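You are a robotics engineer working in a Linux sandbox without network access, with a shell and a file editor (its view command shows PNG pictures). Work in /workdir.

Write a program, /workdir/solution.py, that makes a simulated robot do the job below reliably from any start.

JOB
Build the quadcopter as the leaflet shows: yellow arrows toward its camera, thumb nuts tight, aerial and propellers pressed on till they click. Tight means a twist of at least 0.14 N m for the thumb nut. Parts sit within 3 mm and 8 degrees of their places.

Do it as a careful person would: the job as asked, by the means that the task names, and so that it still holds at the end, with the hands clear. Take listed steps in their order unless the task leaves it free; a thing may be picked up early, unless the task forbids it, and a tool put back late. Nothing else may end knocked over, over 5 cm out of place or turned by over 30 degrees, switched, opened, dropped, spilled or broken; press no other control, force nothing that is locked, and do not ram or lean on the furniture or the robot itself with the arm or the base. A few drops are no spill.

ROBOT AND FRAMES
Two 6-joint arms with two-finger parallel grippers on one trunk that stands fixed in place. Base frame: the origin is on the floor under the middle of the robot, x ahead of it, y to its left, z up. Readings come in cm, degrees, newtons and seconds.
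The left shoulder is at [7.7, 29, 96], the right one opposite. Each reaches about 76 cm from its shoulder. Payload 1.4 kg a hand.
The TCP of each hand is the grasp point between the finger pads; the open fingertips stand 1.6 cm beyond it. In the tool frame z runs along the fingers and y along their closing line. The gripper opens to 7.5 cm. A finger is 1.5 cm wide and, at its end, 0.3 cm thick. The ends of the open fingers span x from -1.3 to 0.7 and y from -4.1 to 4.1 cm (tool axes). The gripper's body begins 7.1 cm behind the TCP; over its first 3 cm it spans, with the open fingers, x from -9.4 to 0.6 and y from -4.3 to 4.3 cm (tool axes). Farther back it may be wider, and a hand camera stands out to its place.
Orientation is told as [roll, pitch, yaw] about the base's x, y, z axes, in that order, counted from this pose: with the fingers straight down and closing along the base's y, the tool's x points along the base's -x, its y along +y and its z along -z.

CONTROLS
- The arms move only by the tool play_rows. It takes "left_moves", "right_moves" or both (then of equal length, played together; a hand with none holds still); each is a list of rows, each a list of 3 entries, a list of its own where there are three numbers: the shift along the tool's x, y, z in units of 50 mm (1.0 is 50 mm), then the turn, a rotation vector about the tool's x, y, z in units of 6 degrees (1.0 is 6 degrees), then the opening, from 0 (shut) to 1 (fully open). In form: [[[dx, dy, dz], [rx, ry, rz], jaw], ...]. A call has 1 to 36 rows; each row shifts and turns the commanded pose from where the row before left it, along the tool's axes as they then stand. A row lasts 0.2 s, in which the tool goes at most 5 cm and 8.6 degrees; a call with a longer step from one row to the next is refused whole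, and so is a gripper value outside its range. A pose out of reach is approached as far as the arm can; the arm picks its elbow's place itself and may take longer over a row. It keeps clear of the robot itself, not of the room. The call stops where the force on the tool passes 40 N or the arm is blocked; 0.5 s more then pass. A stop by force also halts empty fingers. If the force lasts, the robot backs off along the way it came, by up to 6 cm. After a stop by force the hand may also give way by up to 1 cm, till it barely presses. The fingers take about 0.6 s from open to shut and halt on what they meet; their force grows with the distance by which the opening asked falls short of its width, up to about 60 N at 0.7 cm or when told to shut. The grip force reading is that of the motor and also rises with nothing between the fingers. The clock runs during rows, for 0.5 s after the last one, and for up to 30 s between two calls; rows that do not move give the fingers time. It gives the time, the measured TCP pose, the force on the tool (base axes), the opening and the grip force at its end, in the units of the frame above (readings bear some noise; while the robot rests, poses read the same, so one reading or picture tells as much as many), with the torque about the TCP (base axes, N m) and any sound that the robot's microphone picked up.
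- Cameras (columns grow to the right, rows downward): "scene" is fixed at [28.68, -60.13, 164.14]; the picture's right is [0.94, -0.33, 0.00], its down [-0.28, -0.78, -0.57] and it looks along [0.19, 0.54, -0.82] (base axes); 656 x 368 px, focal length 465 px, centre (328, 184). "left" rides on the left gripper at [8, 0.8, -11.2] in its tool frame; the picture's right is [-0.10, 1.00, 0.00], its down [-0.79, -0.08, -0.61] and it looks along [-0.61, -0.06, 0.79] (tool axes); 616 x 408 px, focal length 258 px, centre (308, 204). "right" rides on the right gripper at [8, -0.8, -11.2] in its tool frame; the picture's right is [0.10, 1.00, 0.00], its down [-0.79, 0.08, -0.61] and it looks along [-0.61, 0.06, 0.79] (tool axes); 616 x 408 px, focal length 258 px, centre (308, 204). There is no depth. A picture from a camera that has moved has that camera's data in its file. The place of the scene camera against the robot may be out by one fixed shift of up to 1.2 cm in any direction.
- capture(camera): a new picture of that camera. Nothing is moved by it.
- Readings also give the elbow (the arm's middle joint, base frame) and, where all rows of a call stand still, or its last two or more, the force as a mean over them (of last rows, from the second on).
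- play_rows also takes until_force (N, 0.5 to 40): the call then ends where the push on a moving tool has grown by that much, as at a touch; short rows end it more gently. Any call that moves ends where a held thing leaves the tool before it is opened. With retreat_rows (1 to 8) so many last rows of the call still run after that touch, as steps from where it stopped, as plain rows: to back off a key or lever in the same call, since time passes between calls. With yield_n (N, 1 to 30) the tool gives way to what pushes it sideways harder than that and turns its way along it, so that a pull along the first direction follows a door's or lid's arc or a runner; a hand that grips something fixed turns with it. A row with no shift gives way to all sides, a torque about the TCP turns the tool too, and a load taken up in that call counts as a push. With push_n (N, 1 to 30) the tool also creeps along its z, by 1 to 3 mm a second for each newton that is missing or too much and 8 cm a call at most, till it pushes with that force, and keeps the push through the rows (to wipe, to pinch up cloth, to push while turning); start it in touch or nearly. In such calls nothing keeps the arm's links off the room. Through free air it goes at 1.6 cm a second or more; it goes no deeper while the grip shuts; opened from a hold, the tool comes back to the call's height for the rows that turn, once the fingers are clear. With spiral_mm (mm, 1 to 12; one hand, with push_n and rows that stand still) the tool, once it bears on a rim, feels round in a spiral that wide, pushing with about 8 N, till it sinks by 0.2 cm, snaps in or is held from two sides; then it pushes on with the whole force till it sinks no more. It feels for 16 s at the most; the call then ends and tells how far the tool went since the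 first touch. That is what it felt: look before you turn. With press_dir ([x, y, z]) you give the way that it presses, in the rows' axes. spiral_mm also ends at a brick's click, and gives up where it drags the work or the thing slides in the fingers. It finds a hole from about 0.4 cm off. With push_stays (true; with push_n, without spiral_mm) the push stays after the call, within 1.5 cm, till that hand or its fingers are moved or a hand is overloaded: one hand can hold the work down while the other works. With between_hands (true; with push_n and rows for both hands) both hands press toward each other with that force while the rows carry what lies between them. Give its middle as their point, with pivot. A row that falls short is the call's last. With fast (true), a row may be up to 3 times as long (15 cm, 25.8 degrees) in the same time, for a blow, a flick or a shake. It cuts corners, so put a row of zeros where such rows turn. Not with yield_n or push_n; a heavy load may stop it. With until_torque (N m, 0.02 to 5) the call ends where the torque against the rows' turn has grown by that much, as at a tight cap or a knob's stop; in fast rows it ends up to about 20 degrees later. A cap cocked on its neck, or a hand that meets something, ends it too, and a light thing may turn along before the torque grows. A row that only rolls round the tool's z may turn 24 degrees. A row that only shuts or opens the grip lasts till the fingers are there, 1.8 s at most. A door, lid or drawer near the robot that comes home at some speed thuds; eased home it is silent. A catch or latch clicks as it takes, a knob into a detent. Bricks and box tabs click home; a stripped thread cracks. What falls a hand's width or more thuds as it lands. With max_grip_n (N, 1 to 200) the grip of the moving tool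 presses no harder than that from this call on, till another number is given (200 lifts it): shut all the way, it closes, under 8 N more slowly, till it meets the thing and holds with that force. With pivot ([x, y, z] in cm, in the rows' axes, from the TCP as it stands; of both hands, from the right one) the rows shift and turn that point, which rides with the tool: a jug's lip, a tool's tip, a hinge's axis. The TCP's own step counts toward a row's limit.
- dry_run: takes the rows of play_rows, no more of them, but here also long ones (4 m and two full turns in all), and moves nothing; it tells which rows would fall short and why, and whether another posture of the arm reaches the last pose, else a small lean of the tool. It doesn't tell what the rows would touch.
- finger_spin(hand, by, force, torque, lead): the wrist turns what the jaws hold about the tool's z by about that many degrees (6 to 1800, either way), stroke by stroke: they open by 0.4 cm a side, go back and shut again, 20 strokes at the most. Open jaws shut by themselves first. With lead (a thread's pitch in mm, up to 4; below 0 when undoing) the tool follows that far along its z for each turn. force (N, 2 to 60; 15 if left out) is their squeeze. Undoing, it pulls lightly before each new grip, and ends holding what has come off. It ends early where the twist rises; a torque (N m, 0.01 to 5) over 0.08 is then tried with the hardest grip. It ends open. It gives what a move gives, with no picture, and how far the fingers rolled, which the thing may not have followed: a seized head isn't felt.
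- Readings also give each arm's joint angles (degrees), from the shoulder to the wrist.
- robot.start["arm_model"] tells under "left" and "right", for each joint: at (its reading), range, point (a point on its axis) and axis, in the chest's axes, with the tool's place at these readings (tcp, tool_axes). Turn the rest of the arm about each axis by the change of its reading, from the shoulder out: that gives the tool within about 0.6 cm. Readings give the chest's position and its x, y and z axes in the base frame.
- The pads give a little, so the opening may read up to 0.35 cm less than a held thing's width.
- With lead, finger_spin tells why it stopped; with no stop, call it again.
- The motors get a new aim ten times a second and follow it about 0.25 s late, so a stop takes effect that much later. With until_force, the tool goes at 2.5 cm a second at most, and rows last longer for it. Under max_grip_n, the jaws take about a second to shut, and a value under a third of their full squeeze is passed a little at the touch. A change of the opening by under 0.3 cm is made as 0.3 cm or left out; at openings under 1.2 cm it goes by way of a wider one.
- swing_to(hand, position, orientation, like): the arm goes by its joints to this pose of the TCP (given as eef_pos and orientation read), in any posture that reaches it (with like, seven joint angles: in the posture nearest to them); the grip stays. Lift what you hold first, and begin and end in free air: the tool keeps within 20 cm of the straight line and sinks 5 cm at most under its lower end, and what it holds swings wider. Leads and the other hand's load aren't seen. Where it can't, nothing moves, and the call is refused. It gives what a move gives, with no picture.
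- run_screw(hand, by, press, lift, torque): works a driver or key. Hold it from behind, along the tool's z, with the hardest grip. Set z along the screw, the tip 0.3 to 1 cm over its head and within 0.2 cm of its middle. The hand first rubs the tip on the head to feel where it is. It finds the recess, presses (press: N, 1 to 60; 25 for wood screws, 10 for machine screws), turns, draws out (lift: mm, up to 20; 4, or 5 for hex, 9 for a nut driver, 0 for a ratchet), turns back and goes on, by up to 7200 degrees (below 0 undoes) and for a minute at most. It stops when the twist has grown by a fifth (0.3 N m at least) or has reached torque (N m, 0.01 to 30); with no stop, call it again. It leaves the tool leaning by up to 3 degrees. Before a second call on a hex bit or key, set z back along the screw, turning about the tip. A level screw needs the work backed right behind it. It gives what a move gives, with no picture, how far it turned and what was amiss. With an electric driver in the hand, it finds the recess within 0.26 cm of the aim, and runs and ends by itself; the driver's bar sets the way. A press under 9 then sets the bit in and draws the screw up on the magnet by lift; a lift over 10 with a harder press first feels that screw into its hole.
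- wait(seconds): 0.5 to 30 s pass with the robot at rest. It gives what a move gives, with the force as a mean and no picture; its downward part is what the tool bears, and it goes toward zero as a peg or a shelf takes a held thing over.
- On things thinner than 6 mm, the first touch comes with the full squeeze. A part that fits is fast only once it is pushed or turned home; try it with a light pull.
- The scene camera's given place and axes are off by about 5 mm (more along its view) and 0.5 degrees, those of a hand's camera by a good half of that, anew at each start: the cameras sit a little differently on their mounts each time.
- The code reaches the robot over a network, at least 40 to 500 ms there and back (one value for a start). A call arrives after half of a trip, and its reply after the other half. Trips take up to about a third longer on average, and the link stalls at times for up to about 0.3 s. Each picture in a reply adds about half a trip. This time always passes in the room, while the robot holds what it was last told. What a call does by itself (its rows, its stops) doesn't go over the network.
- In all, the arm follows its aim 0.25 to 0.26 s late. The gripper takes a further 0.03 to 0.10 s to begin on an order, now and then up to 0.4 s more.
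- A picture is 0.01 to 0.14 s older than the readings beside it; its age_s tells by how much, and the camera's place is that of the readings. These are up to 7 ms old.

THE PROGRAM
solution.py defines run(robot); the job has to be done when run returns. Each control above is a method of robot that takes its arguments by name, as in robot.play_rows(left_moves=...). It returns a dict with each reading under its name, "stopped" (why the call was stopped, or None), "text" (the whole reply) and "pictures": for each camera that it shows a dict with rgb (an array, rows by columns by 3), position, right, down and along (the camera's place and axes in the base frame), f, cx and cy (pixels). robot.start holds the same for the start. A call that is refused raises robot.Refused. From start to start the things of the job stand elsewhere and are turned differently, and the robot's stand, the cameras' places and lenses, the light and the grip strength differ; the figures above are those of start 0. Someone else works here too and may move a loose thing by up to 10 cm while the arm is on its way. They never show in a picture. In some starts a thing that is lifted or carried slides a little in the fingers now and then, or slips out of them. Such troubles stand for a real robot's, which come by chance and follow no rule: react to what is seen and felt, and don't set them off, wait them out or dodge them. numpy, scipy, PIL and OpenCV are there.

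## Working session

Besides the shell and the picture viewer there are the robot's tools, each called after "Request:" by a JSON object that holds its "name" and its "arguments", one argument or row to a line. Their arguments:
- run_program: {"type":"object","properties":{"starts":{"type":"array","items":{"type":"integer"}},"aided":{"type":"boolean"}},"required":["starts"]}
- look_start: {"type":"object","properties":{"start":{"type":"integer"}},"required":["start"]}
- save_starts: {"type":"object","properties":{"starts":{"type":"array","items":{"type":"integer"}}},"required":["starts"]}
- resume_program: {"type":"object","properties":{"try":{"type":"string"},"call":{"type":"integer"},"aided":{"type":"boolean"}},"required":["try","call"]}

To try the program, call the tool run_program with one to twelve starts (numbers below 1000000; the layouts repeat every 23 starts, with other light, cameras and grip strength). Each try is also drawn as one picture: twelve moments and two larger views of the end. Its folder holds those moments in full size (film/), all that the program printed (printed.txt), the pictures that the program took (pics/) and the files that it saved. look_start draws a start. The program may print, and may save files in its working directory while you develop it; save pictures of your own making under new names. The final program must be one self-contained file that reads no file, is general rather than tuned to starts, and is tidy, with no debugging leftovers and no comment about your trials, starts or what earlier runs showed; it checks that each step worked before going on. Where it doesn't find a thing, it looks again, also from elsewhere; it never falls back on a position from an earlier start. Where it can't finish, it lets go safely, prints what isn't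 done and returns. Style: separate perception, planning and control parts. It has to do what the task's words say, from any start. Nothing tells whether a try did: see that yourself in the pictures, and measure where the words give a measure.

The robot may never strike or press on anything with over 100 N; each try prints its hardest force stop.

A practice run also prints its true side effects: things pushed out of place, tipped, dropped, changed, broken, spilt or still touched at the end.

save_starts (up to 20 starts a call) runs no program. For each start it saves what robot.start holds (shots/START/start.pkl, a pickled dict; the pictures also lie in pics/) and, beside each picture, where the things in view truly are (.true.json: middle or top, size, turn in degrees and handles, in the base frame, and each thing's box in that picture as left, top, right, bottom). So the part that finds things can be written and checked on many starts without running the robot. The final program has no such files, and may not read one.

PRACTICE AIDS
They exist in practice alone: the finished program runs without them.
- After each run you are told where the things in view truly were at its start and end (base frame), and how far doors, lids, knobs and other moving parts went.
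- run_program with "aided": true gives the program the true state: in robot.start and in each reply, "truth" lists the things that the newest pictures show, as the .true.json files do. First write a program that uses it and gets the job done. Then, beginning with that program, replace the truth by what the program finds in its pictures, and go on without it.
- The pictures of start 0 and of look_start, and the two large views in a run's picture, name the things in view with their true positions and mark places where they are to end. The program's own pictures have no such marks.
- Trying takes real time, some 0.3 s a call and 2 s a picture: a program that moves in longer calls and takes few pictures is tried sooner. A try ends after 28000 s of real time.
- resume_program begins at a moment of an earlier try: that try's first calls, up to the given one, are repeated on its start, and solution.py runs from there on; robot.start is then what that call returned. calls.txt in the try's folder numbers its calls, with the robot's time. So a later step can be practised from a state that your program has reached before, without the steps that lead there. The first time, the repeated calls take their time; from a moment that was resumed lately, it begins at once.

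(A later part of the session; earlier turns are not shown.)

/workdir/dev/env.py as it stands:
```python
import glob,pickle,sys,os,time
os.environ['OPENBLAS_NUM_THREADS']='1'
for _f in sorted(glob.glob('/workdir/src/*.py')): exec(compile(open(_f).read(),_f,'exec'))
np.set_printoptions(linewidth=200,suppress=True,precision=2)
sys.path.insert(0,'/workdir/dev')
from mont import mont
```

```bash
cd /workdir && F='glide|press|    travel|measure|IN PLACE|engaged True|lowered True|SEARCH$'; echo 65; grep -vE "$F" runs/022_start65/trace.txt | grep -v "out of reach" | cut -c1-200 | head -60 | tail -52 | grep -vE "refit (controller|aerial|white|green)"; grep -m2 "out of reach" runs/022_start65/trace.txt | cut -c1-250
```

```text
65
 124.5 #62 !! REGAIN left [ 8.6 1.6 39.9 0.6 -2.8 0. ]
 128.1 #66 !! REGAIN left [ 6.5 3.6 11. 1.2 -2.1 -0.1]
 130.6 #68 !! REGAIN left [ 9.9 1.8 45.6 0.7 -3. -0. ]
 134.5 #72 !! REGAIN left [10.4 2. 14. 1.3 -5.1 2. ]
 136.0 #74 !! REGAIN left [14.9 -1.2 54.3 0.9 -6.5 1.7]
 139.6 #78 !! REGAIN left [12.2 1. 19.5 0.7 -6. 3.1]
 140.7 #79 lowered False [ 0.2 -0.4 38. -0.5 -2.5 3. ]
 145.5 #82 travel left True [-1.4 0.3 -3.7 0.1 0.1 0.3] other (60.6,-4.6,86.8) L49 b50
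 164.9 #99 FITTED front left orange motor arm False
 170.2 #100 travel left True [-0.7 -0. -0.8 0.3 0. 0.2] other (52.7,-5.0,82.7) L8 b-8
 178.7 #103 travel left True [-0.2 -0.9 -2.2 0.1 0.5 -0.5] other (52.4,-0.5,84.0) L24 b133
 178.7 #105 MOVE orange motor arm left (65.6,41.1,77.0) L41 b38 -> (49.6,18.3,77.5) L50 b-45 front right orange motor arm cost 2.4
 185.9 #106 travel left True [ 0.3 0.4 3.2 0. -0.5 0.1] other (44.1,-40.0,95.9) L15 b1
 185.9 #107 refit orange motor arm 0.25 [-2.2 0.5 0.6 0.7 -0.1 0.1]
 196.1 #114 taken True w 1.51/1.56 [ 4.4 -0.3 1.3 0.2 2.5 1.3]
 201.5 #115 travel left True [-1.8 0.9 1.4 0.2 0.5 0.3] other (56.0,4.4,84.4) L34 b3
 226.2 #136 FITTED front right orange motor arm False
 226.2 #136 MOVE power board left (63.4,-2.1,77.7) L43 b-34 -> (61.6,43.4,77.4) L40 b51 spot cost 14.6
 232.1 #137 travel left True [ 0.4 0.7 4.6 0. -0.4 -0.3] other (44.1,-39.8,95.9) L15 b0
 232.1 #138 refit power board 0.29 [-1.3 2.6 -0.1 -0.3 -0.2 0.1]
 242.2 #145 refit power board 0.30 [ 9.6 8.8 -3.4 4.2 0.1 -6.4]
 242.2 #145 taken False w 4.88/3.22 
 242.2 #145 MOVE power board left (64.2,-1.0,77.4) L45 b-29 -> (40.6,29.1,77.3) L45 b-59 spot cost 13.9
 245.2 #146 travel left True [-1.4 -0.9 -2.4 0.2 0.1 -0.4] other (44.1,-39.8,95.9) L15 b0
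 245.2 #147 refit power board 0.28 [ 0.8 0.2 -1. -0.1 -0.1 0. ]
 255.5 #153 LOST power board [65.97 -2.43 75.92]
 255.5 #153 SEARCH [65.97 -2.43 75.92]
 260.7 #154 travel left True [ 2. -1.4 -1.4 -0.1 0.3 0.2] other (60.5,-3.9,84.1) L40 b9
 266.6 #157 travel left True [-0.1 1.8 2.5 0. -0.3 0. ] other (65.5,-4.4,88.5) L5 b128
 271.0 #160 travel left True [-0.4 1.2 2.1 -0. -0.2 0. ] other (53.6,-5.0,82.5) L35 b88
 271.0 #162 SEARCHED [65.97 -2.43 76. ] gone [] found [('power board', array([67.75, -2.38, 75.98]), np.float64(1.0), 0.3)] missing []
 271.0 #162 taken False w 7.51/3.22 
 271.0 #162 MOVE blue motor arm left (42.9,39.2,76.9) L44 b-9 -> (60.8,7.2,77.7) L35 b-45 rear left blue motor arm cost 2.7
 278.8 #163 travel left True [ 2.2 0.8 2.9 0.1 -0.3 0.1] other (44.2,-39.9,95.8) L15 b0
 278.8 #164 refit blue motor arm 0.43 [-0.2 -0.3 -1. -0.8 -0.7 -0.1]
 288.8 #171 taken True w 1.51/1.56 [-0.1 0.8 -0.8 0.1 2.3 0.4]
 293.4 #172 travel left True [-0.9 -0.2 -0.2 -0.1 0.2 -0.2] other (48.0,-4.8,84.5) L22 b-29
 311.7 #188 FITTED rear left blue motor arm False
 311.7 #188 MOVE blue motor arm left (54.9,48.3,77.4) L36 b-66 -> (60.8,17.3,77.4) L35 b45 rear right blue motor arm cost 5.6
 317.9 #189 travel left True [-0.3 -0.5 4.6 0.3 -0.2 0.2] other (44.0,-39.9,95.8) L15 b-0
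 317.9 #190 refit blue motor arm 0.46 [-0.2 -0.1 -1. -0.4 0.2 -0. ]
 332.1 #200 taken True w 1.51/1.56 [-3.5 0.3 -4.1 -0.6 0. -0.2]
 332.1 #200 ADAPTED [-3.5 0.3 -4.1 -0.6 0. -0.2] rear right blue motor arm (60.8,17.2,76.9) L35 b45
 338.5 #201 travel left True [-0.9 -0.9 1. -0.3 0.1 -0.3] other (57.6,-2.1,82.5) L24 b6
 358.4 #218 FITTED rear right blue motor arm False
 364.7 #219 travel left True [-0.8 -1.8 -3.1 0.2 0.3 0.1] other (51.9,3.5,87.4) L47 b102
 370.5 #222 travel left True [ 1.1 -1.5 2.6 -0.4 -0.2 0. ] other (54.9,-4.6,82.1) L13 b-3
 370.5 #224 INSPECTED 0 True
 370.5 #224 NO MOVE
 380.5 #225 travel left True [-0.9 -0.2 -0.1 0.2 0.1 0.1] other (50.9,-21.7,91.8) L15 b13
 383.9 #228 travel left True [ 1.7 -2.5 0.5 0. -0. 0.2] other (40.7,-21.1,87.9) L-8 b7
 117.7 #56 !! left hand out of reach, approached as far as the arm can: row 3 (row 3: the arm would meet the other arm; short by 0.5 cm and 0.0 degrees)
 121.9 #60 !! left hand out of reach, approached as far as the arm can: row 4 (row 4: the arm would meet the other arm; short by 0.8 cm and 3.0 degrees)
```

```bash
cd /workdir && F='glide|press|    travel|measure|IN PLACE|engaged True|lowered True|SEARCH$'; echo 62; awk '$1>440' runs/022_start62/trace.txt | grep -v "    travel" | cut -c1-200 | head -34;  echo 70; grep -A60 "#474 MOVE" runs/022_start70/trace.txt | grep -v "    travel" | cut -c1-200 | head -48
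```

```text
62
 445.9 #333 travel left True [-0.4 0.3 -3.1 0.1 0.2 0.1] other (30.0,-47.9,100.0) L15 b0
 445.9 #335 measure [0.46 0.46 0.36 0.37] [-0.1 0.4 -0.1 1.1 -0.2 0.2] [ 0.8 -0.1 0.2 0.6 0.2 -0. ] [ 0.2 -0. -0.3 -0.8 0.4 0. ] [ 0.6 0.2 0. -0.9 0.7 -0.1] fix [ 2.5 0.3 0.1 0.2 -0.2 0.2] [ 0.2 0.1 0
 445.9 #335 IN PLACE front left spacer [ 0.5 0.3 -0.6 -0.3 -1.2 105.2] 0.46
 445.9 #335 IN PLACE front right spacer [ 0.1 -0.1 -0.3 0.2 -0.1 164.9] 0.46
 445.9 #335 IN PLACE rear right spacer [ 0.2 0.4 -0.9 -0.5 -0.4 -29.6] 0.36
 445.9 #335 IN PLACE rear left spacer [ 0.7 -0.2 -0.5 -0.7 -0. 30.4] 0.37
 445.9 #335 INSPECTED 2 True
 445.9 #335 MOVE controller deck right (74.7,-19.5,76.9) L54 b-5 -> (42.3,8.6,77.3) L57 b34 spot cost 7.5
 452.1 #336 travel right True [ 0.7 -2.4 4.4 -0.1 -0.2 -0.1] other (52.9,7.6,89.3) L43 b60
 452.1 #337 refit controller deck 0.12 [-0.3 -0. 0.1 0.6 -4.9 0.5]
 453.8 #338 glide [ -3.5 1.9 -19.3 0.7 -4.7 0.6] miss [ 0.5 1.1 -0.5 0. 0.2 0.2] F [ 3.2 0.2 -0.2] 
 455.0 #340 glide [-1.6 -0.6 -1. -0. -0.7 -0.6] miss [-0.3 -1.2 -0.7 -0.1 -0. 0.2] F [10. 2.4 -2.9] 
 456.6 #341 glide [ 12.3 0.5 -12.3 0.1 0. -0.2] miss [-3.6 0.2 1.6 -0.2 1.3 0. ] F [-5.3 -1. 3.4] 
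 457.6 #342 glide [ 3.6 -0.2 -2.6 0.2 -1.3 -0. ] miss [-3.3 0.2 2.1 -0.3 1.3 -0. ] F [-10.6 -1.5 6.6] 
 458.6 #343 glide [ 3.3 -0.2 -2.1 0.3 -1.3 0. ] miss [-3. 1.2 2.3 -0.1 1.1 0.6] F [-5.5 -0.1 7.7] 
 459.6 #344 glide [ 3. -1.2 -2.3 0.1 -1.1 -0.6] miss [-2.7 2.6 2.3 -0.5 1.2 0.5] F [3.9 1.7 7.7] 
 462.1 #346 glide [ 0. 0. 30. 0. 0. 0.] miss [ 3.8 0.2 -9.8 0.2 -1.5 -0.3] F [ 0.1 0.7 -0.3] 
 462.1 #347 refit controller deck 0.13 [ 0.2 -1.5 -0.8 0.2 1.5 -2.3]
 462.1 #347 taken False w 6.70/5.00 
 462.1 #347 MOVE thumb nut right (61.5,-25.7,77.1) L34 b-7 -> (49.5,-20.8,77.0) L-0 b-67 spot cost 6.2
 465.5 #348 travel right True [ 0.2 0.4 3.2 -0.1 -0.6 0.4] other (52.9,7.6,89.3) L43 b60
 465.5 #349 refit thumb nut 0.35 [-0.3 -1.7 -0.1 0.7 -0.1 0.4]
 467.1 #350 glide [ -0.6 -2.6 -17.4 0.8 0.4 0. ] miss [ 7.3 0.5 2. -0.1 -1.5 -0.1] F [-1.7 0.4 0.1] 
 468.4 #352 glide [-7.8 -0.8 -4.4 0.2 -0.2 0.6] miss [ 2. 0.3 0.9 0.1 -0.1 -0.6] F [ 2. 0.1 -0.9] 
 469.6 #353 glide [-2. -0.3 -0.9 -0.1 0.1 0.6] miss [ 0.7 0.4 1.7 0. -0.4 0.3] F [ 7.7 0.6 -1.9] 
 471.2 #354 glide [ 7.5 -1.1 -14.7 -0. 0.4 -0.3] miss [-1.1 -1.2 -1.7 0. 0.2 -0.3] F [-2.7 0.7 0.6] 
 472.2 #355 glide [ 1.1 1.2 0.7 -0. -0.2 0.3] miss [ 1.9 0.1 2.2 0. -0.3 0.2] F [0.1 0.8 0.2] 
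 473.2 #356 glide [-1.9 -0.1 -2.2 -0. 0.3 -0.2] miss [-0. -0.5 -0.7 0. 0.1 -0. ] F [-7.3 0.2 1.9] 
 476.2 #358 glide [ 0. 0. 30. 0. 0. 0.] miss [-0.7 0.5 0.1 0. 0.1 -0. ] F [ 2.9 -1.3 -1. ] 
 476.2 #359 taken True w 1.95/2.10 [-0.7 -0.3 0.4 -0.1 -0.2 0.1]
 480.1 #360 travel right True [ 1.7 -1.7 2.5 -0.2 -0.2 -0.1] other (44.1,40.0,95.7) L15 b0
 482.0 #362 glide [ -1.8 1.3 -27.9 0.8 0. 0. ] miss [-0.7 -1.1 -1. -0.1 -0.1 -0.1] F [-5.2 -0.3 1.3] 
 483.0 #363 glide [ 0.7 1.1 -3.5 0.1 0.1 0.1] miss [-1. 0.7 0.9 -0.1 0.1 -0. ] F [-1.3 -0.3 0.3] 
 486.4 #366 glide [ 0. 0. 30. 0. 0. 0.] miss [ 0.6 0.3 0.4 0. -0. 0. ] F [-0.6 -0.5 -0.3] 
70
 721.3 #474 MOVE controller deck right (72.1,-36.7,78.7) L47 b-19 -> (39.0,22.6,78.4) L55 b90 spot cost 15.2
 729.4 #475 travel right True [ 1.3 0.8 4.5 -0.3 -0. 0.3] other (44.0,39.9,95.8) L15 b-0
 729.4 #476 refit controller deck 0.21 [-0.8 -1.5 0.3 0.3 0. -0.1]
 731.4 #477 glide [ -2.1 -2.5 -18.1 0.6 0. -0.4] miss [-1.1 0.6 -1.1 0.1 0. 0.3] F [1. 0.5 0.9] 
 733.6 #479 glide [ 10.3 -3.8 -13.5 0. -0.1 0. ] miss [-0.1 -0.3 0.2 0.1 -0.1 -0.1] F [-4.5 1. 1.1] 
 738.2 #482 glide [ 0. 0. 30. 0. -0. -0.] miss [ 0.1 1. -0.2 0. -0. 0.1] F [ 2.6 0.1 -0.8] 
 738.2 #483 refit controller deck 0.11 [16.5 -9.8 2.9 0.5 -4.5 -2.3]
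 738.2 #483 taken False w 3.20/1.52 
 738.2 #483 MOVE controller deck right (73.4,-38.3,79.0) L51 b3 -> (54.4,10.7,78.4) L55 b9 spot cost 15.2
 740.9 #484 travel right True [-1.2 1. -5.2 0.1 0.8 -0.2] other (44.0,40.0,95.8) L15 b-0
 740.9 #485 refit controller deck 0.14 [ 4.8 -7.8 -2.5 -0.9 1.8 -9.3]
 740.9 #485 taken False w 4.30/1.52 
 740.9 #485 MOVE controller deck right (74.0,-38.9,78.7) L52 b3 -> (53.3,10.1,78.4) L55 b-3 spot cost 21.3
 743.2 #486 travel right True [ 0.9 0.7 4.4 -0.1 -0.4 0. ] other (44.0,40.0,95.8) L15 b-0
 743.2 #487 refit controller deck 0.16 [ 3.9 -0.5 -2. -2.3 -1.4 -7.2]
 745.3 #488 glide [ 3.2 4.1 -21.2 -2.2 -1. -7.2] miss [-0.4 -0.7 -2.6 -0. 0. -0.1] F [-4.1 0.8 1.8] 
 746.8 #490 glide [ 5.3 2.1 -1.2 -0.4 0.5 -1.6] miss [ 0.1 -0.5 1.9 -0.1 0. 0.2] F [-6.4 0.2 0.7] 
 748.6 #491 glide [ 10.9 -1.1 -14.9 0.1 -0. -0.2] miss [-0.1 0.6 0. -0.2 -0.1 -0. ] F [-11.4 0.8 2.3] 
 753.6 #494 glide [ 0. 0. 30. -0. -0. 0.] miss [-0. 0. 1.3 -0. -0.2 -0. ] F [ 2.3 -1.7 -1. ] 
 753.6 #495 refit controller deck 0.19 [ 4.4 -0.2 1.2 -0.1 -0.2 0.3]
 753.6 #495 taken False w 4.36/1.52 
 753.6 #495 MOVE green propeller right (59.3,-42.5,77.1) L-10 b-128 -> (46.3,-35.1,77.0) L-10 b25 spot cost 17.1
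 761.9 #496 travel right True [-1.3 0. -3.5 -0.1 0.4 0.3] other (44.0,40.0,95.9) L15 b-0
 761.9 #497 refit green propeller 0.55 [-0.7 -2.6 -1.7 4.5 0.2 -0.2]
 763.6 #498 glide [ 0.6 -4.7 -12.7 4.6 -0.2 -0.6] miss [ 1.1 0.2 2.6 -0.4 -0. -0.1] F [ 2.5 -1.8 -0.3] 
 765.2 #500 glide [-1. -0.5 -6.3 0.2 0.8 -0. ] miss [-1.1 0.1 -2.4 0.3 0.3 -0.1] F [ 9.3 -3.6 -3.1] 
 766.8 #501 glide [ 2.5 2.9 -10.6 -0.3 -0.3 0.1] miss [-0.2 -1.4 3. 0.1 -0.1 0. ] F [-3.3 1.1 -1.3] 
 767.9 #502 glide [ 0.2 1.4 -4. -0.1 0.1 -0. ] miss [ 1.2 -0.3 1.9 -0.3 -0.5 -0.4] F [ 3.7 -2.5 0.5] 
 769.0 #503 glide [-1.2 0.3 -1.9 0.3 0.5 0.4] miss [ 0.9 -0.5 1.5 -0.1 -0.1 -0. ] F [-0.6 1.1 1.6] 
 770.2 #504 glide [-0.9 0.5 -1.5 0.1 0.1 0. ] miss [-0.1 -0.1 1.7 0.1 0. -0.1] F [-2.7 0.9 0.6] 
 775.1 #506 glide [ 0. 0. 30. 0. -0. -0.] miss [-1.2 1.4 -3.3 0.2 0.2 -0. ] F [ 4.9 -2.4 -0.2] 
 775.1 #507 IN HAND [-2.5 1.1 1.5 4.8 28.3 -6.7] 0.59
 775.1 #507 taken True w 2.07/2.00 [-0.3 0.5 1.8 6. 30.6 -9.7]
 775.1 #507 ADAPTED [-0.3 0.5 1.8 6. 30.6 -9.7] spot (44.5,-32.7,77.2) L20 b-26
 780.1 #508 travel right True [ 1.5 -0.9 3. 0.1 -0.4 -0.2] other (44.0,40.0,95.9) L15 b-0
 782.7 #510 glide [ -1.4 0.7 -27.5 1.1 2. 0.1] miss [ 9.1 -2.6 4.3 -0.8 -1.8 0.1] F [-0.5 -0.1 2. ] 
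 784.5 #511 glide [-9.1 2.6 -8.8 0.8 1.8 -0.1] miss [ 0.8 -0.1 0.6 0.1 -0.2 -0. ] F [ 1.4 -0.6 1.3] 
 788.4 #514 glide [ 0. 0. 30. 0. 0. 0.] miss [-8.3 2. -3.5 0.4 1.8 0.1] F [-5.7 0.1 1.2] 
 788.4 #515 refit green propeller 0.53 [-2.9 2.6 -1.5 -4.5 4.5 -0.5]
 788.4 #515 MOVE controller deck right (75.3,-38.5,78.3) L56 b-9 -> (43.3,26.1,78.8) L57 b85 spot cost 6.2
 792.3 #516 travel right True [-0.8 0. 1.6 0.2 0.2 0.2] other (44.0,40.0,95.9) L15 b-0
 792.3 #517 refit controller deck 0.20 [ 1.6 -2.8 -2.4 -1. 0.2 -5.1]
 794.3 #518 glide [ 4. 0.3 -18.2 -1.3 0.1 -5.2] miss [-0.1 -0.6 0.8 0. -0.2 -0.1] F [-14.5 1.6 2.2] 
 796.7 #520 glide [ 14.4 -2.6 -17.3 -0.1 0.4 -0.3] miss [-5.2 -0.1 -6.7 0. 0.5 -0.2] F [ 4.2 -0.7 -1.9] 
 798.0 #521 glide [ 5.2 0.1 5.7 -0. -0.5 0.2] miss [-1. 1.5 9.6 -0. -0.6 0.2] F [-8.2 0.8 2.3] 
 799.5 #522 glide [ 1. -1.5 -9.6 0. 0.6 -0.2] miss [-4.4 -1. -4.1 -0. 0.2 -0.2] F [-10.8 1.7 3. ] 
 800.7 #523 glide [ 4.4 1. 4.1 0. -0.2 0.2] miss [-5.1 0.2 -1. 0. 0.3 0.2] F [-11.3 1.7 1.6] 
 805.4 #526 glide [ 0. 0. 30. 0. 0. -0.] miss [ 3.6 0.9 9.4 -0.1 -1.1 -0. ] F [-3. 0. 0.6] 
```

```bash
cd /workdir && cat dev/show.py; sed -n 20,127p src/20_parts.py | grep -n "def deck_solids" -A16; sed -n 1,18p src/20_parts.py; grep -n "def power_board_solids" -A12 src/20_parts.py
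```

```text
# show.py folder call[:kind|:all][:half size px] ...   overlays from snaps.pkl -> /tmp/m.png
exec(open('/workdir/dev/env.py').read());exec(open('/workdir/dev/data.py').read())
import types
def snap_view(r,S,c):
    s=S[c];st={k:types.SimpleNamespace(tool=t,lens=l,width=w,side=k) for k,(t,l,w) in s['stances'].items()}
    v=View(r.load(c)['pictures'][s['side']],s['side'],st);v.mat_colour=s['mat']
    B=[Body(MAT_SHAPE if n=='mat' else HOLDERS[n][0] if isinstance(n,int) else KINDS[n].shape,p,cr,KINDS.get(n)) for n,p,cr in s['bodies']]
    return v,B,[B[i] for i in s['free']]
if __name__=='__main__':
    folder=glob.glob(f'/workdir/runs/{sys.argv[1].split("_")[0]}_start{sys.argv[1].split("_")[1]}')[0];r=Replay(folder);S=pickle.load(open(folder+'/snaps.pkl','rb'));ims=[]
    for a in sys.argv[2:]:
        c,*o=a.split(':');c=int(c)
        if c not in S:
            d=r.load(c)['pictures'];im=cv2.resize(next(iter(d.values()))['rgb'][...,::-1],(500,331))
        else:
            v,B,F=snap_view(r,S,c);st=Stage(v,B);show=[b for b in B if b.kind and norm(apply(b.seen_at(v),b.shape.middle)-apply(F[0].seen_at(v),F[0].shape.middle))<14]
            box=None
            if len(o)>0 and o[0]:
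                p=np.array([float(x) for x in o[0].split(',')]);box=(*v.project(apply(F[0].seen_at(v),p[:3]))[0],p[3]*v.focal/v.project(apply(F[0].seen_at(v),p[:3]))[1])
            im=overlay(v,B,F[:1]+[b for b in show if b is not F[0]],500,pad=1.3,box=box,draw='raw' not in o)
        cv2.putText(im,str(c),(3,14),0,.5,(0,255,255),1);ims.append(im)
    mont(ims,min(3,len(ims)))
69:def deck_solids():
70-    """Origin: the middle of the underside; x points along the arrow."""
71-    block = Solid([(a * (2.5 - inset), b * (1.5 - inset), z) for a, b in CORNERS
72-                   for inset, z in ((0, BOARD_THICK), (0, 1.54), (0.2, 1.74))], "dark")
73-    socket = rod(0.76, (1.74, SOCKET_TOP), "mixed", "white", at=(-SOCKET_BACK, 0), sides=16)
74-    return board_solids("dark") + [block, socket, hole(SOCKET_TOP, (-SOCKET_BACK, 0)), arrow(0.78, 2.29, 1.07, 1.74)]
75-
76-
77-def ring_solids(radius, height, material):
78-    """Origin: the middle of the underside."""
79-    return [rod(radius, (0, height), material), hole(0), hole(height)]
80-
81-
82-def aerial_solids():
83-    """Origin: the tip of the pin; z points to the head."""
84-    return [lathe([(0.15, 0), (0.27, 0.2), (0.27, 1.08)], "mixed", sides=8), rod(0.62, (1.08, 1.8), "dark", sides=12),
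85-            rod(0.3, (1.8, 5.29), "dark", sides=8), lathe([(1.9, 5.29), (1.9, 6.37), (1.52, 6.78)], "white")]


# =========================================================================================== parts

# Each material's colour relative to the mat's: hue and its spread, range of saturation, range of lightness.
COLOURS = {"mat": (0, 0, (0, 0), (0.55, 1.25)), "white": (27, 10, (0.09, 0.16), (0.55, 1.8)),
           "dark": (5, 20, (0.04, 0.11), (0, 0.7)), "red": (0, 5, (0.6, 2), (0.08, 0.85)),
           "orange": (20, 5, (0.7, 1.6), (0.2, 1.25)), "yellow": (52, 9, (0.4, 1.2), (0.2, 1.5)),
           "green": (143, 12, (0.25, 0.9), (0.08, 0.8)), "blue": (223, 8, (0.4, 1.2), (0.12, 1.1)),
           "wood": (33, 4, (0.28, 0.48), (0.6, 1.4))}
MATERIALS = [*COLOURS, "mixed"]
MAT, WHITE, DARK, YELLOW, WOOD, MIXED = map(MATERIALS.index, ("mat", "white", "dark", "yellow", "wood", "mixed"))
MAT_TOP, TABLE_TOP = 75.0, 74.4
CORNERS = [(1, 1), (1, -1), (-1, -1), (-1, 1)]

PLATE_TOP, POST_PITCH, POST_TOP = 1.6, 3.0, 4.6
ARM_THICK, BOARD_THICK, SPACER_TALL, NUT_TALL = 1.0, 0.3, 2.2, 1.2
THREAD_PITCH, THREAD_RUN = 0.08, 0.45
81:def power_board_solids():
82-    """Origin: the middle of the underside; x points along the arrow."""
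83-    capacitors = [rod(0.45, (BOARD_THICK, 1.71), "dark", "white", at=(-3.07, y), sides=12) for y in (-0.7, 0.7)]
84-    heat_sink = box((-1.68, 1.68), (-1.61, 1.61), (BOARD_THICK, 1.49), "mixed")
85-    return board_solids("green") + capacitors + [heat_sink, arrow(2.65, 3.92, 0.78, BOARD_THICK)]
86-
87-
88-def deck_solids():
89-    """Origin: the middle of the underside; x points along the arrow."""
90-    block = Solid([(a * (2.5 - inset), b * (1.5 - inset), z) for a, b in CORNERS
91-                   for inset, z in ((0, BOARD_THICK), (0, 1.54), (0.2, 1.74))], "dark")
92-    socket = rod(0.76, (1.74, SOCKET_TOP), "mixed", "white", at=(-SOCKET_BACK, 0), sides=16)
93-    return board_solids("dark") + [block, socket, hole(SOCKET_TOP, (-SOCKET_BACK, 0)), arrow(0.78, 2.29, 1.07, 1.74)]
```

```bash
cd /workdir && python3 dev/show.py 022_62 337 339 347 && cp /tmp/m.png /tmp/m1.png && python3 dev/show.py 022_70 476 478 483 && python3 -c "
import cv2,numpy as np
cv2.imwrite('/tmp/m.png',np.vstack([cv2.imread('/tmp/m1.png'),cv2.imread('/tmp/m.png')]))"
```

```text
(no output)
```

View /tmp/m.png

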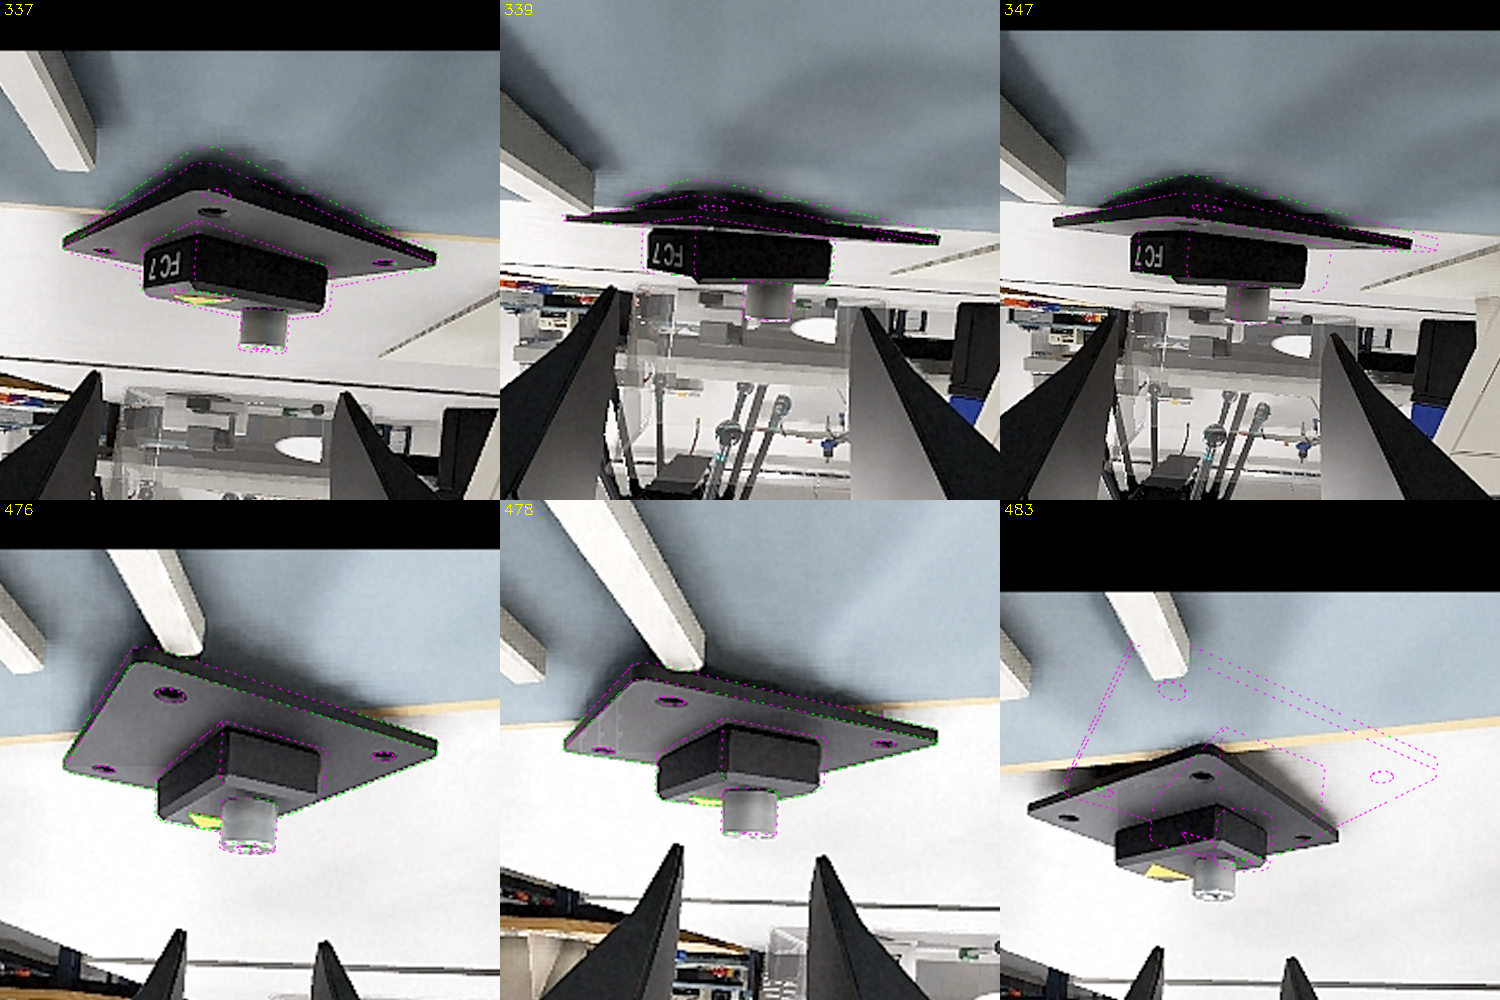

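```bash
cd /workdir && cat /tmp/tf.py | head -30; python3 /tmp/tf.py 022 | cut -c1-210
```

```text
import re,glob,sys
for f in sorted(glob.glob(f'runs/{sys.argv[1]}_start*/trace.txt')):
    n=f.split('start')[1].split('/')[0]
    if n in sys.argv[2:]: continue
    L=[l.rstrip() for l in open(f)];i0=0;ok=0
    for i,l in enumerate(L):
        if ' MOVE ' in l and 'NO MOVE' not in l: i0=i
        if 'taken False' in l:
            seg=L[i0:i+1];m=re.search(r'#(\d+) MOVE (.*?) (left|right) (\(.*?\) L-?\d+ b-?\d+)',seg[0])
            if 'deck' in m.group(2) and n=='34': continue
            sc=[re.search(r'refit .*? ([\d.]+) \[',x).group(1) for x in seg if ' refit ' in x][:1]
            g=sum(' glide ' in x for x in seg);w=re.search(r'w ([\d./]+)',l).group(1)
            why='travel' if any('!! travel' in x for x in seg[:3]) and not sc else 'lost' if g==0 and any('LOST' in x for x in seg) else 'unlike' if g==0 else 'second' if g==2 else 'miss/grip'
            last=[re.search(r'miss (\[.*?\])',x).group(1) for x in seg if ' glide ' in x][-2:-1] if why=='miss/grip' else [re.search(r'(\[.*?\])',x).group(1) for x in seg if ' refit ' in x][:1] if why=='unlike' else ''
            print(n,m.group(1),m.group(2).split()[-1][:6],m.group(3)[0],m.group(4),why,*sc,w if why=='miss/grip' else '',*last)
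59 36 aerial r (65.1,-1.9,77.0) L53 b-8 lost 0.06 
59 47 aerial r (64.7,-2.0,77.7) L48 b-16 miss/grip 0.13 6.60/3.80 [-4.6 -1.1 3.7 0.2 -0. 0. ]
59 108 arm l (55.5,29.2,77.4) L21 b-52 miss/grip 0.53 3.27/1.56 [ 1.1 -0.4 0.4 0.1 -0.1 0.1]
59 119 arm l (55.7,29.0,77.2) L21 b-52 miss/grip 0.52 7.47/1.56 [-0.9 -0.1 -0.9 0.1 0.1 0. ]
59 526 nut r (52.7,-3.9,80.5) L28 b73 lost 0.08 
59 537 nut r (52.0,-4.8,80.6) L-11 b-89 unlike 0.29  [-1.3 -3.7 0.6 1.7 3.5 27.5]
59 540 nut r (51.8,-5.0,80.8) L9 b-10 unlike 0.23  [ 1.9 2.5 0.8 1.3 1.2 -12.2]
59 872 arm r (63.1,-13.4,79.6) L40 b-11 unlike 0.18  [-12.6 4.7 2.8 -4.7 8.8 -3.5]
59 874 arm r (45.1,1.4,78.0) L36 b-36 lost 0.03 
59 968 arm r (45.5,-11.2,78.2) L7 b45 unlike 0.13  [ 2.7 -5.8 -0.7 -1.9 -1.5 3.3]
59 970 arm l (45.8,4.3,78.6) L17 b-49 lost 0.03 
59 1090 arm r (54.0,-22.0,77.0) L-1 b-94 miss/grip 0.35 3.23/1.56 [ 0.4 -1.6 -0.8 -0.1 -0.2 -0.3]
60 212 arm l (61.5,28.9,77.2) L26 b-5 miss/grip 0.33 3.29/1.56 [-0.5 -0.8 -0.3 0.1 0.2 -0.4]
60 222 arm l (61.6,28.9,77.3) L26 b-5 miss/grip 0.35 7.50/1.56 [-0.9 0.6 -2.2 0.2 -0.1 0.2]
60 446 deck r (68.0,-33.1,77.9) L50 b-52 miss/grip 0.14 6.69/5.00 [ 0.4 -0.5 -1.2 -0.1 0.1 0.1]
60 455 deck r (67.7,-33.4,78.2) L50 b-52 miss/grip 0.12 7.47/5.00 [ 0.6 0.6 0.6 -0. -0.2 0.1]
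60 473 deck r (66.6,-33.1,79.4) L55 b-52 miss/grip 0.11 4.28/1.52 [-0.7 0.7 -0.6 -0.1 -0.2 -0.1]
60 482 deck r (66.1,-33.2,79.9) L44 b5 unlike 0.24  [ 6.7 -8.9 -3.5 4.6 -0.7 -1.8]
60 751 nut r (44.0,3.6,77.3) L-7 b-22 miss/grip 0.14 3.80/2.10 [ 2.2 -0.7 7.1 0. -0.2 -0.1]
61 736 aerial l (40.3,-10.2,79.0) L66 b-38 miss/grip 0.22 3.40/0.60 [-0.3 -0.8 1.3 -0.1 -0.1 -0.1]
61 773 aerial l (40.0,10.7,77.3) L-19 b88 miss/grip 0.37 5.49/3.80 [ 2.4 1.7 6.3 0.7 -0.4 0.8]
61 858 propel l (41.7,26.4,77.1) L-35 b85 miss/grip 0.41 3.28/1.57 [ 1.9 0.4 3.3 -0.7 -0.5 0.3]
61 928 propel r (43.9,9.2,76.8) L45 b67 second 0.41 
61 962 propel r (53.4,-19.2,77.1) L-39 b103 miss/grip 0.35 2.58/1.57 [ 1.1 6.5 6.7 0.7 -0.8 0.5]
61 1026 propel r (50.6,-7.0,77.2) L-25 b-60 unlike 0.27  [15.1 1.5 -0. 2.9 -4. 0.5]
61 1028 propel r (52.0,-6.8,77.3) L-25 b-60 miss/grip 0.34 7.50/1.57 [ 1. -0.4 -0.6 0.2 -0.3 -0.1]
61 1087 propel r (50.0,-20.9,76.9) L-42 b-102 miss/grip 0.36 3.35/1.57 [ 2.6 -9.5 6.7 -0.9 1. -1.5]
62 163 board r (68.5,-6.7,77.2) L50 b47 second 0.31 
62 335 deck r (74.7,-19.5,76.9) L54 b-5 miss/grip 0.12 6.70/5.00 [-2.7 2.6 2.3 -0.5 1.2 0.5]
62 367 deck r (73.7,-21.5,77.0) L53 b26 miss/grip 0.19 7.50/3.00 [ 0.2 -0.7 0.2 0. 0.1 0.1]
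63 36 board r (62.1,-3.4,77.1) L45 b56 lost 0.00 
64 53 propel r (41.7,-11.7,76.8) L55 b12 lost 0.06 
64 64 arm l (54.3,34.9,77.3) L46 b-90 second 0.40 
64 215 board l (47.8,25.4,77.3) L30 b-104 miss/grip 0.50 6.04/3.22 [-0. 0.9 1. 0.1 -0.3 0.2]
64 672 aerial r (59.9,-27.8,86.1) L-62 b116 lost 0.00 
64 765 propel l (40.3,11.3,77.0) L-33 b33 miss/grip 0.53 3.24/1.57 [ 2.5 0.9 2.2 -0.1 -0.2 0.2]
64 798 propel l (45.1,27.8,77.2) L-34 b75 miss/grip 0.55 3.28/1.57 [ 0.7 0.3 1. 0.1 -0.4 0.1]
64 956 propel r (66.4,-43.9,77.5) L53 b-65 miss/grip 0.12 2.61/1.57 [-1. 0.1 -0.8 -0.1 0.2 0.2]
64 967 propel r (65.5,-44.7,77.8) L47 b-62 miss/grip 0.18 7.49/1.57 [ 0.9 -0.3 0.7 0.1 -0.2 -0. ]
64 986 propel r (49.9,-43.8,79.5) L-10 b-71 lost 0.00 
64 997 propel r (35.7,-38.0,78.9) L36 b-8 lost 0.00 
65 136 board l (63.4,-2.1,77.7) L43 b-34 miss/grip 0.29 4.88/3.22 [-0.6 -0.9 -1.2 0.1 0.3 -0. ]
65 145 board l (64.2,-1.0,77.4) L45 b-29 miss/grip 0.28 7.51/3.22 [ 0.4 0.2 -0.3 0. 0.1 -0.1]
65 279 board l (40.1,27.0,77.3) L14 b-1 unlike 0.12  [ -0.8 3.3 17.4 -162.9 23.2 11.8]
66 272 spacer l (41.5,1.2,77.1) L30 b60 lost 0.00 
67 166 arm l (61.7,10.6,77.7) L-33 b100 miss/grip 0.55 3.31/1.56 [-1.8 0.4 -3.4 -0.1 0.2 0. ]
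67 885 propel r (42.8,-17.3,76.9) L-37 b140 miss/grip 0.44 3.27/1.57 [ 2. 2.9 4.2 0.2 -1.3 0.4]
67 897 propel r (43.2,-17.9,76.8) L-23 b139 miss/grip 0.48 7.49/1.57 [-2.4 2.8 1.6 0.3 0.5 0.2]
67 976 propel r (46.0,-35.2,77.1) L-39 b117 miss/grip 0.37 3.34/1.57 [-0.8 11.7 7.7 0.7 2.2 2.4]
67 988 propel r (46.0,-35.4,76.9) L-40 b118 miss/grip 0.35 7.49/1.57 [0.8 6.1 1.4 0.6 0.2 1.1]
67 1009 propel r (46.3,-35.3,77.1) L-38 b118 miss/grip 0.36 3.31/1.57 [-0.3 6.5 0.2 1. 1.5 1.4]
67 1021 propel r (46.2,-35.6,76.8) L-39 b118 miss/grip 0.36 7.49/1.57 [-1.7 5.4 0.9 0.4 1.4 1. ]
68 93 aerial l (40.2,6.6,77.4) L-25 b-124 unlike 0.47  [ 8.5 -11.7 -1.5 -3.3 -0.7 -12.1]
68 868 propel r (36.7,-32.4,77.0) L42 b-1 miss/grip 0.16 3.28/1.57 [-1.9 1. -2.3 0.1 0.4 0.3]
68 880 propel r (36.1,-32.3,76.8) L54 b-2 miss/grip 0.14 7.50/1.57 [-0.3 -0. -0.8 0.1 0.1 0. ]
69 113 deck r (43.0,-8.4,77.4) L-5 b54 unlike 0.37  [ 1.7 -4.3 -2.3 -2.1 3.7 -14.5]
69 406 spacer l (42.6,17.1,77.2) L19 b-101 lost 0.00 
69 810 propel r (46.2,-18.9,77.0) L43 b96 miss/grip 0.52 3.24/1.57 [-0.4 0.8 0.2 -0. 0.1 0. ]
69 954 propel r (57.9,-24.1,77.5) L13 b-34 unlike 0.51  [ 1.3 1.8 -2.2 0.9 7. 3.9]
70 87 arm l (54.2,34.3,77.3) L46 b-90 miss/grip 0.39 7.42/1.56 [ 1.6 -1.3 2.9 -0.5 -0.4 -0.2]
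70 474 deck r (72.1,-36.7,78.7) L47 b-19 miss/grip 0.21 3.20/1.52 [-0.1 -0.3 0.2 0.1 -0.1 -0.1]
70 483 deck r (73.4,-38.3,79.0) L51 b3 unlike 0.14  [ 4.8 -7.8 -2.5 -0.9 1.8 -9.3]
70 485 deck r (74.0,-38.9,78.7) L52 b3 miss/grip 0.16 4.36/1.52 [-0.1 0.6 0. -0.2 -0.1 -0. ]
70 515 deck r (75.3,-38.5,78.3) L56 b-9 miss/grip 0.20 7.50/1.52 [-5.1 0.2 -1. 0. 0.3 0.2]
```

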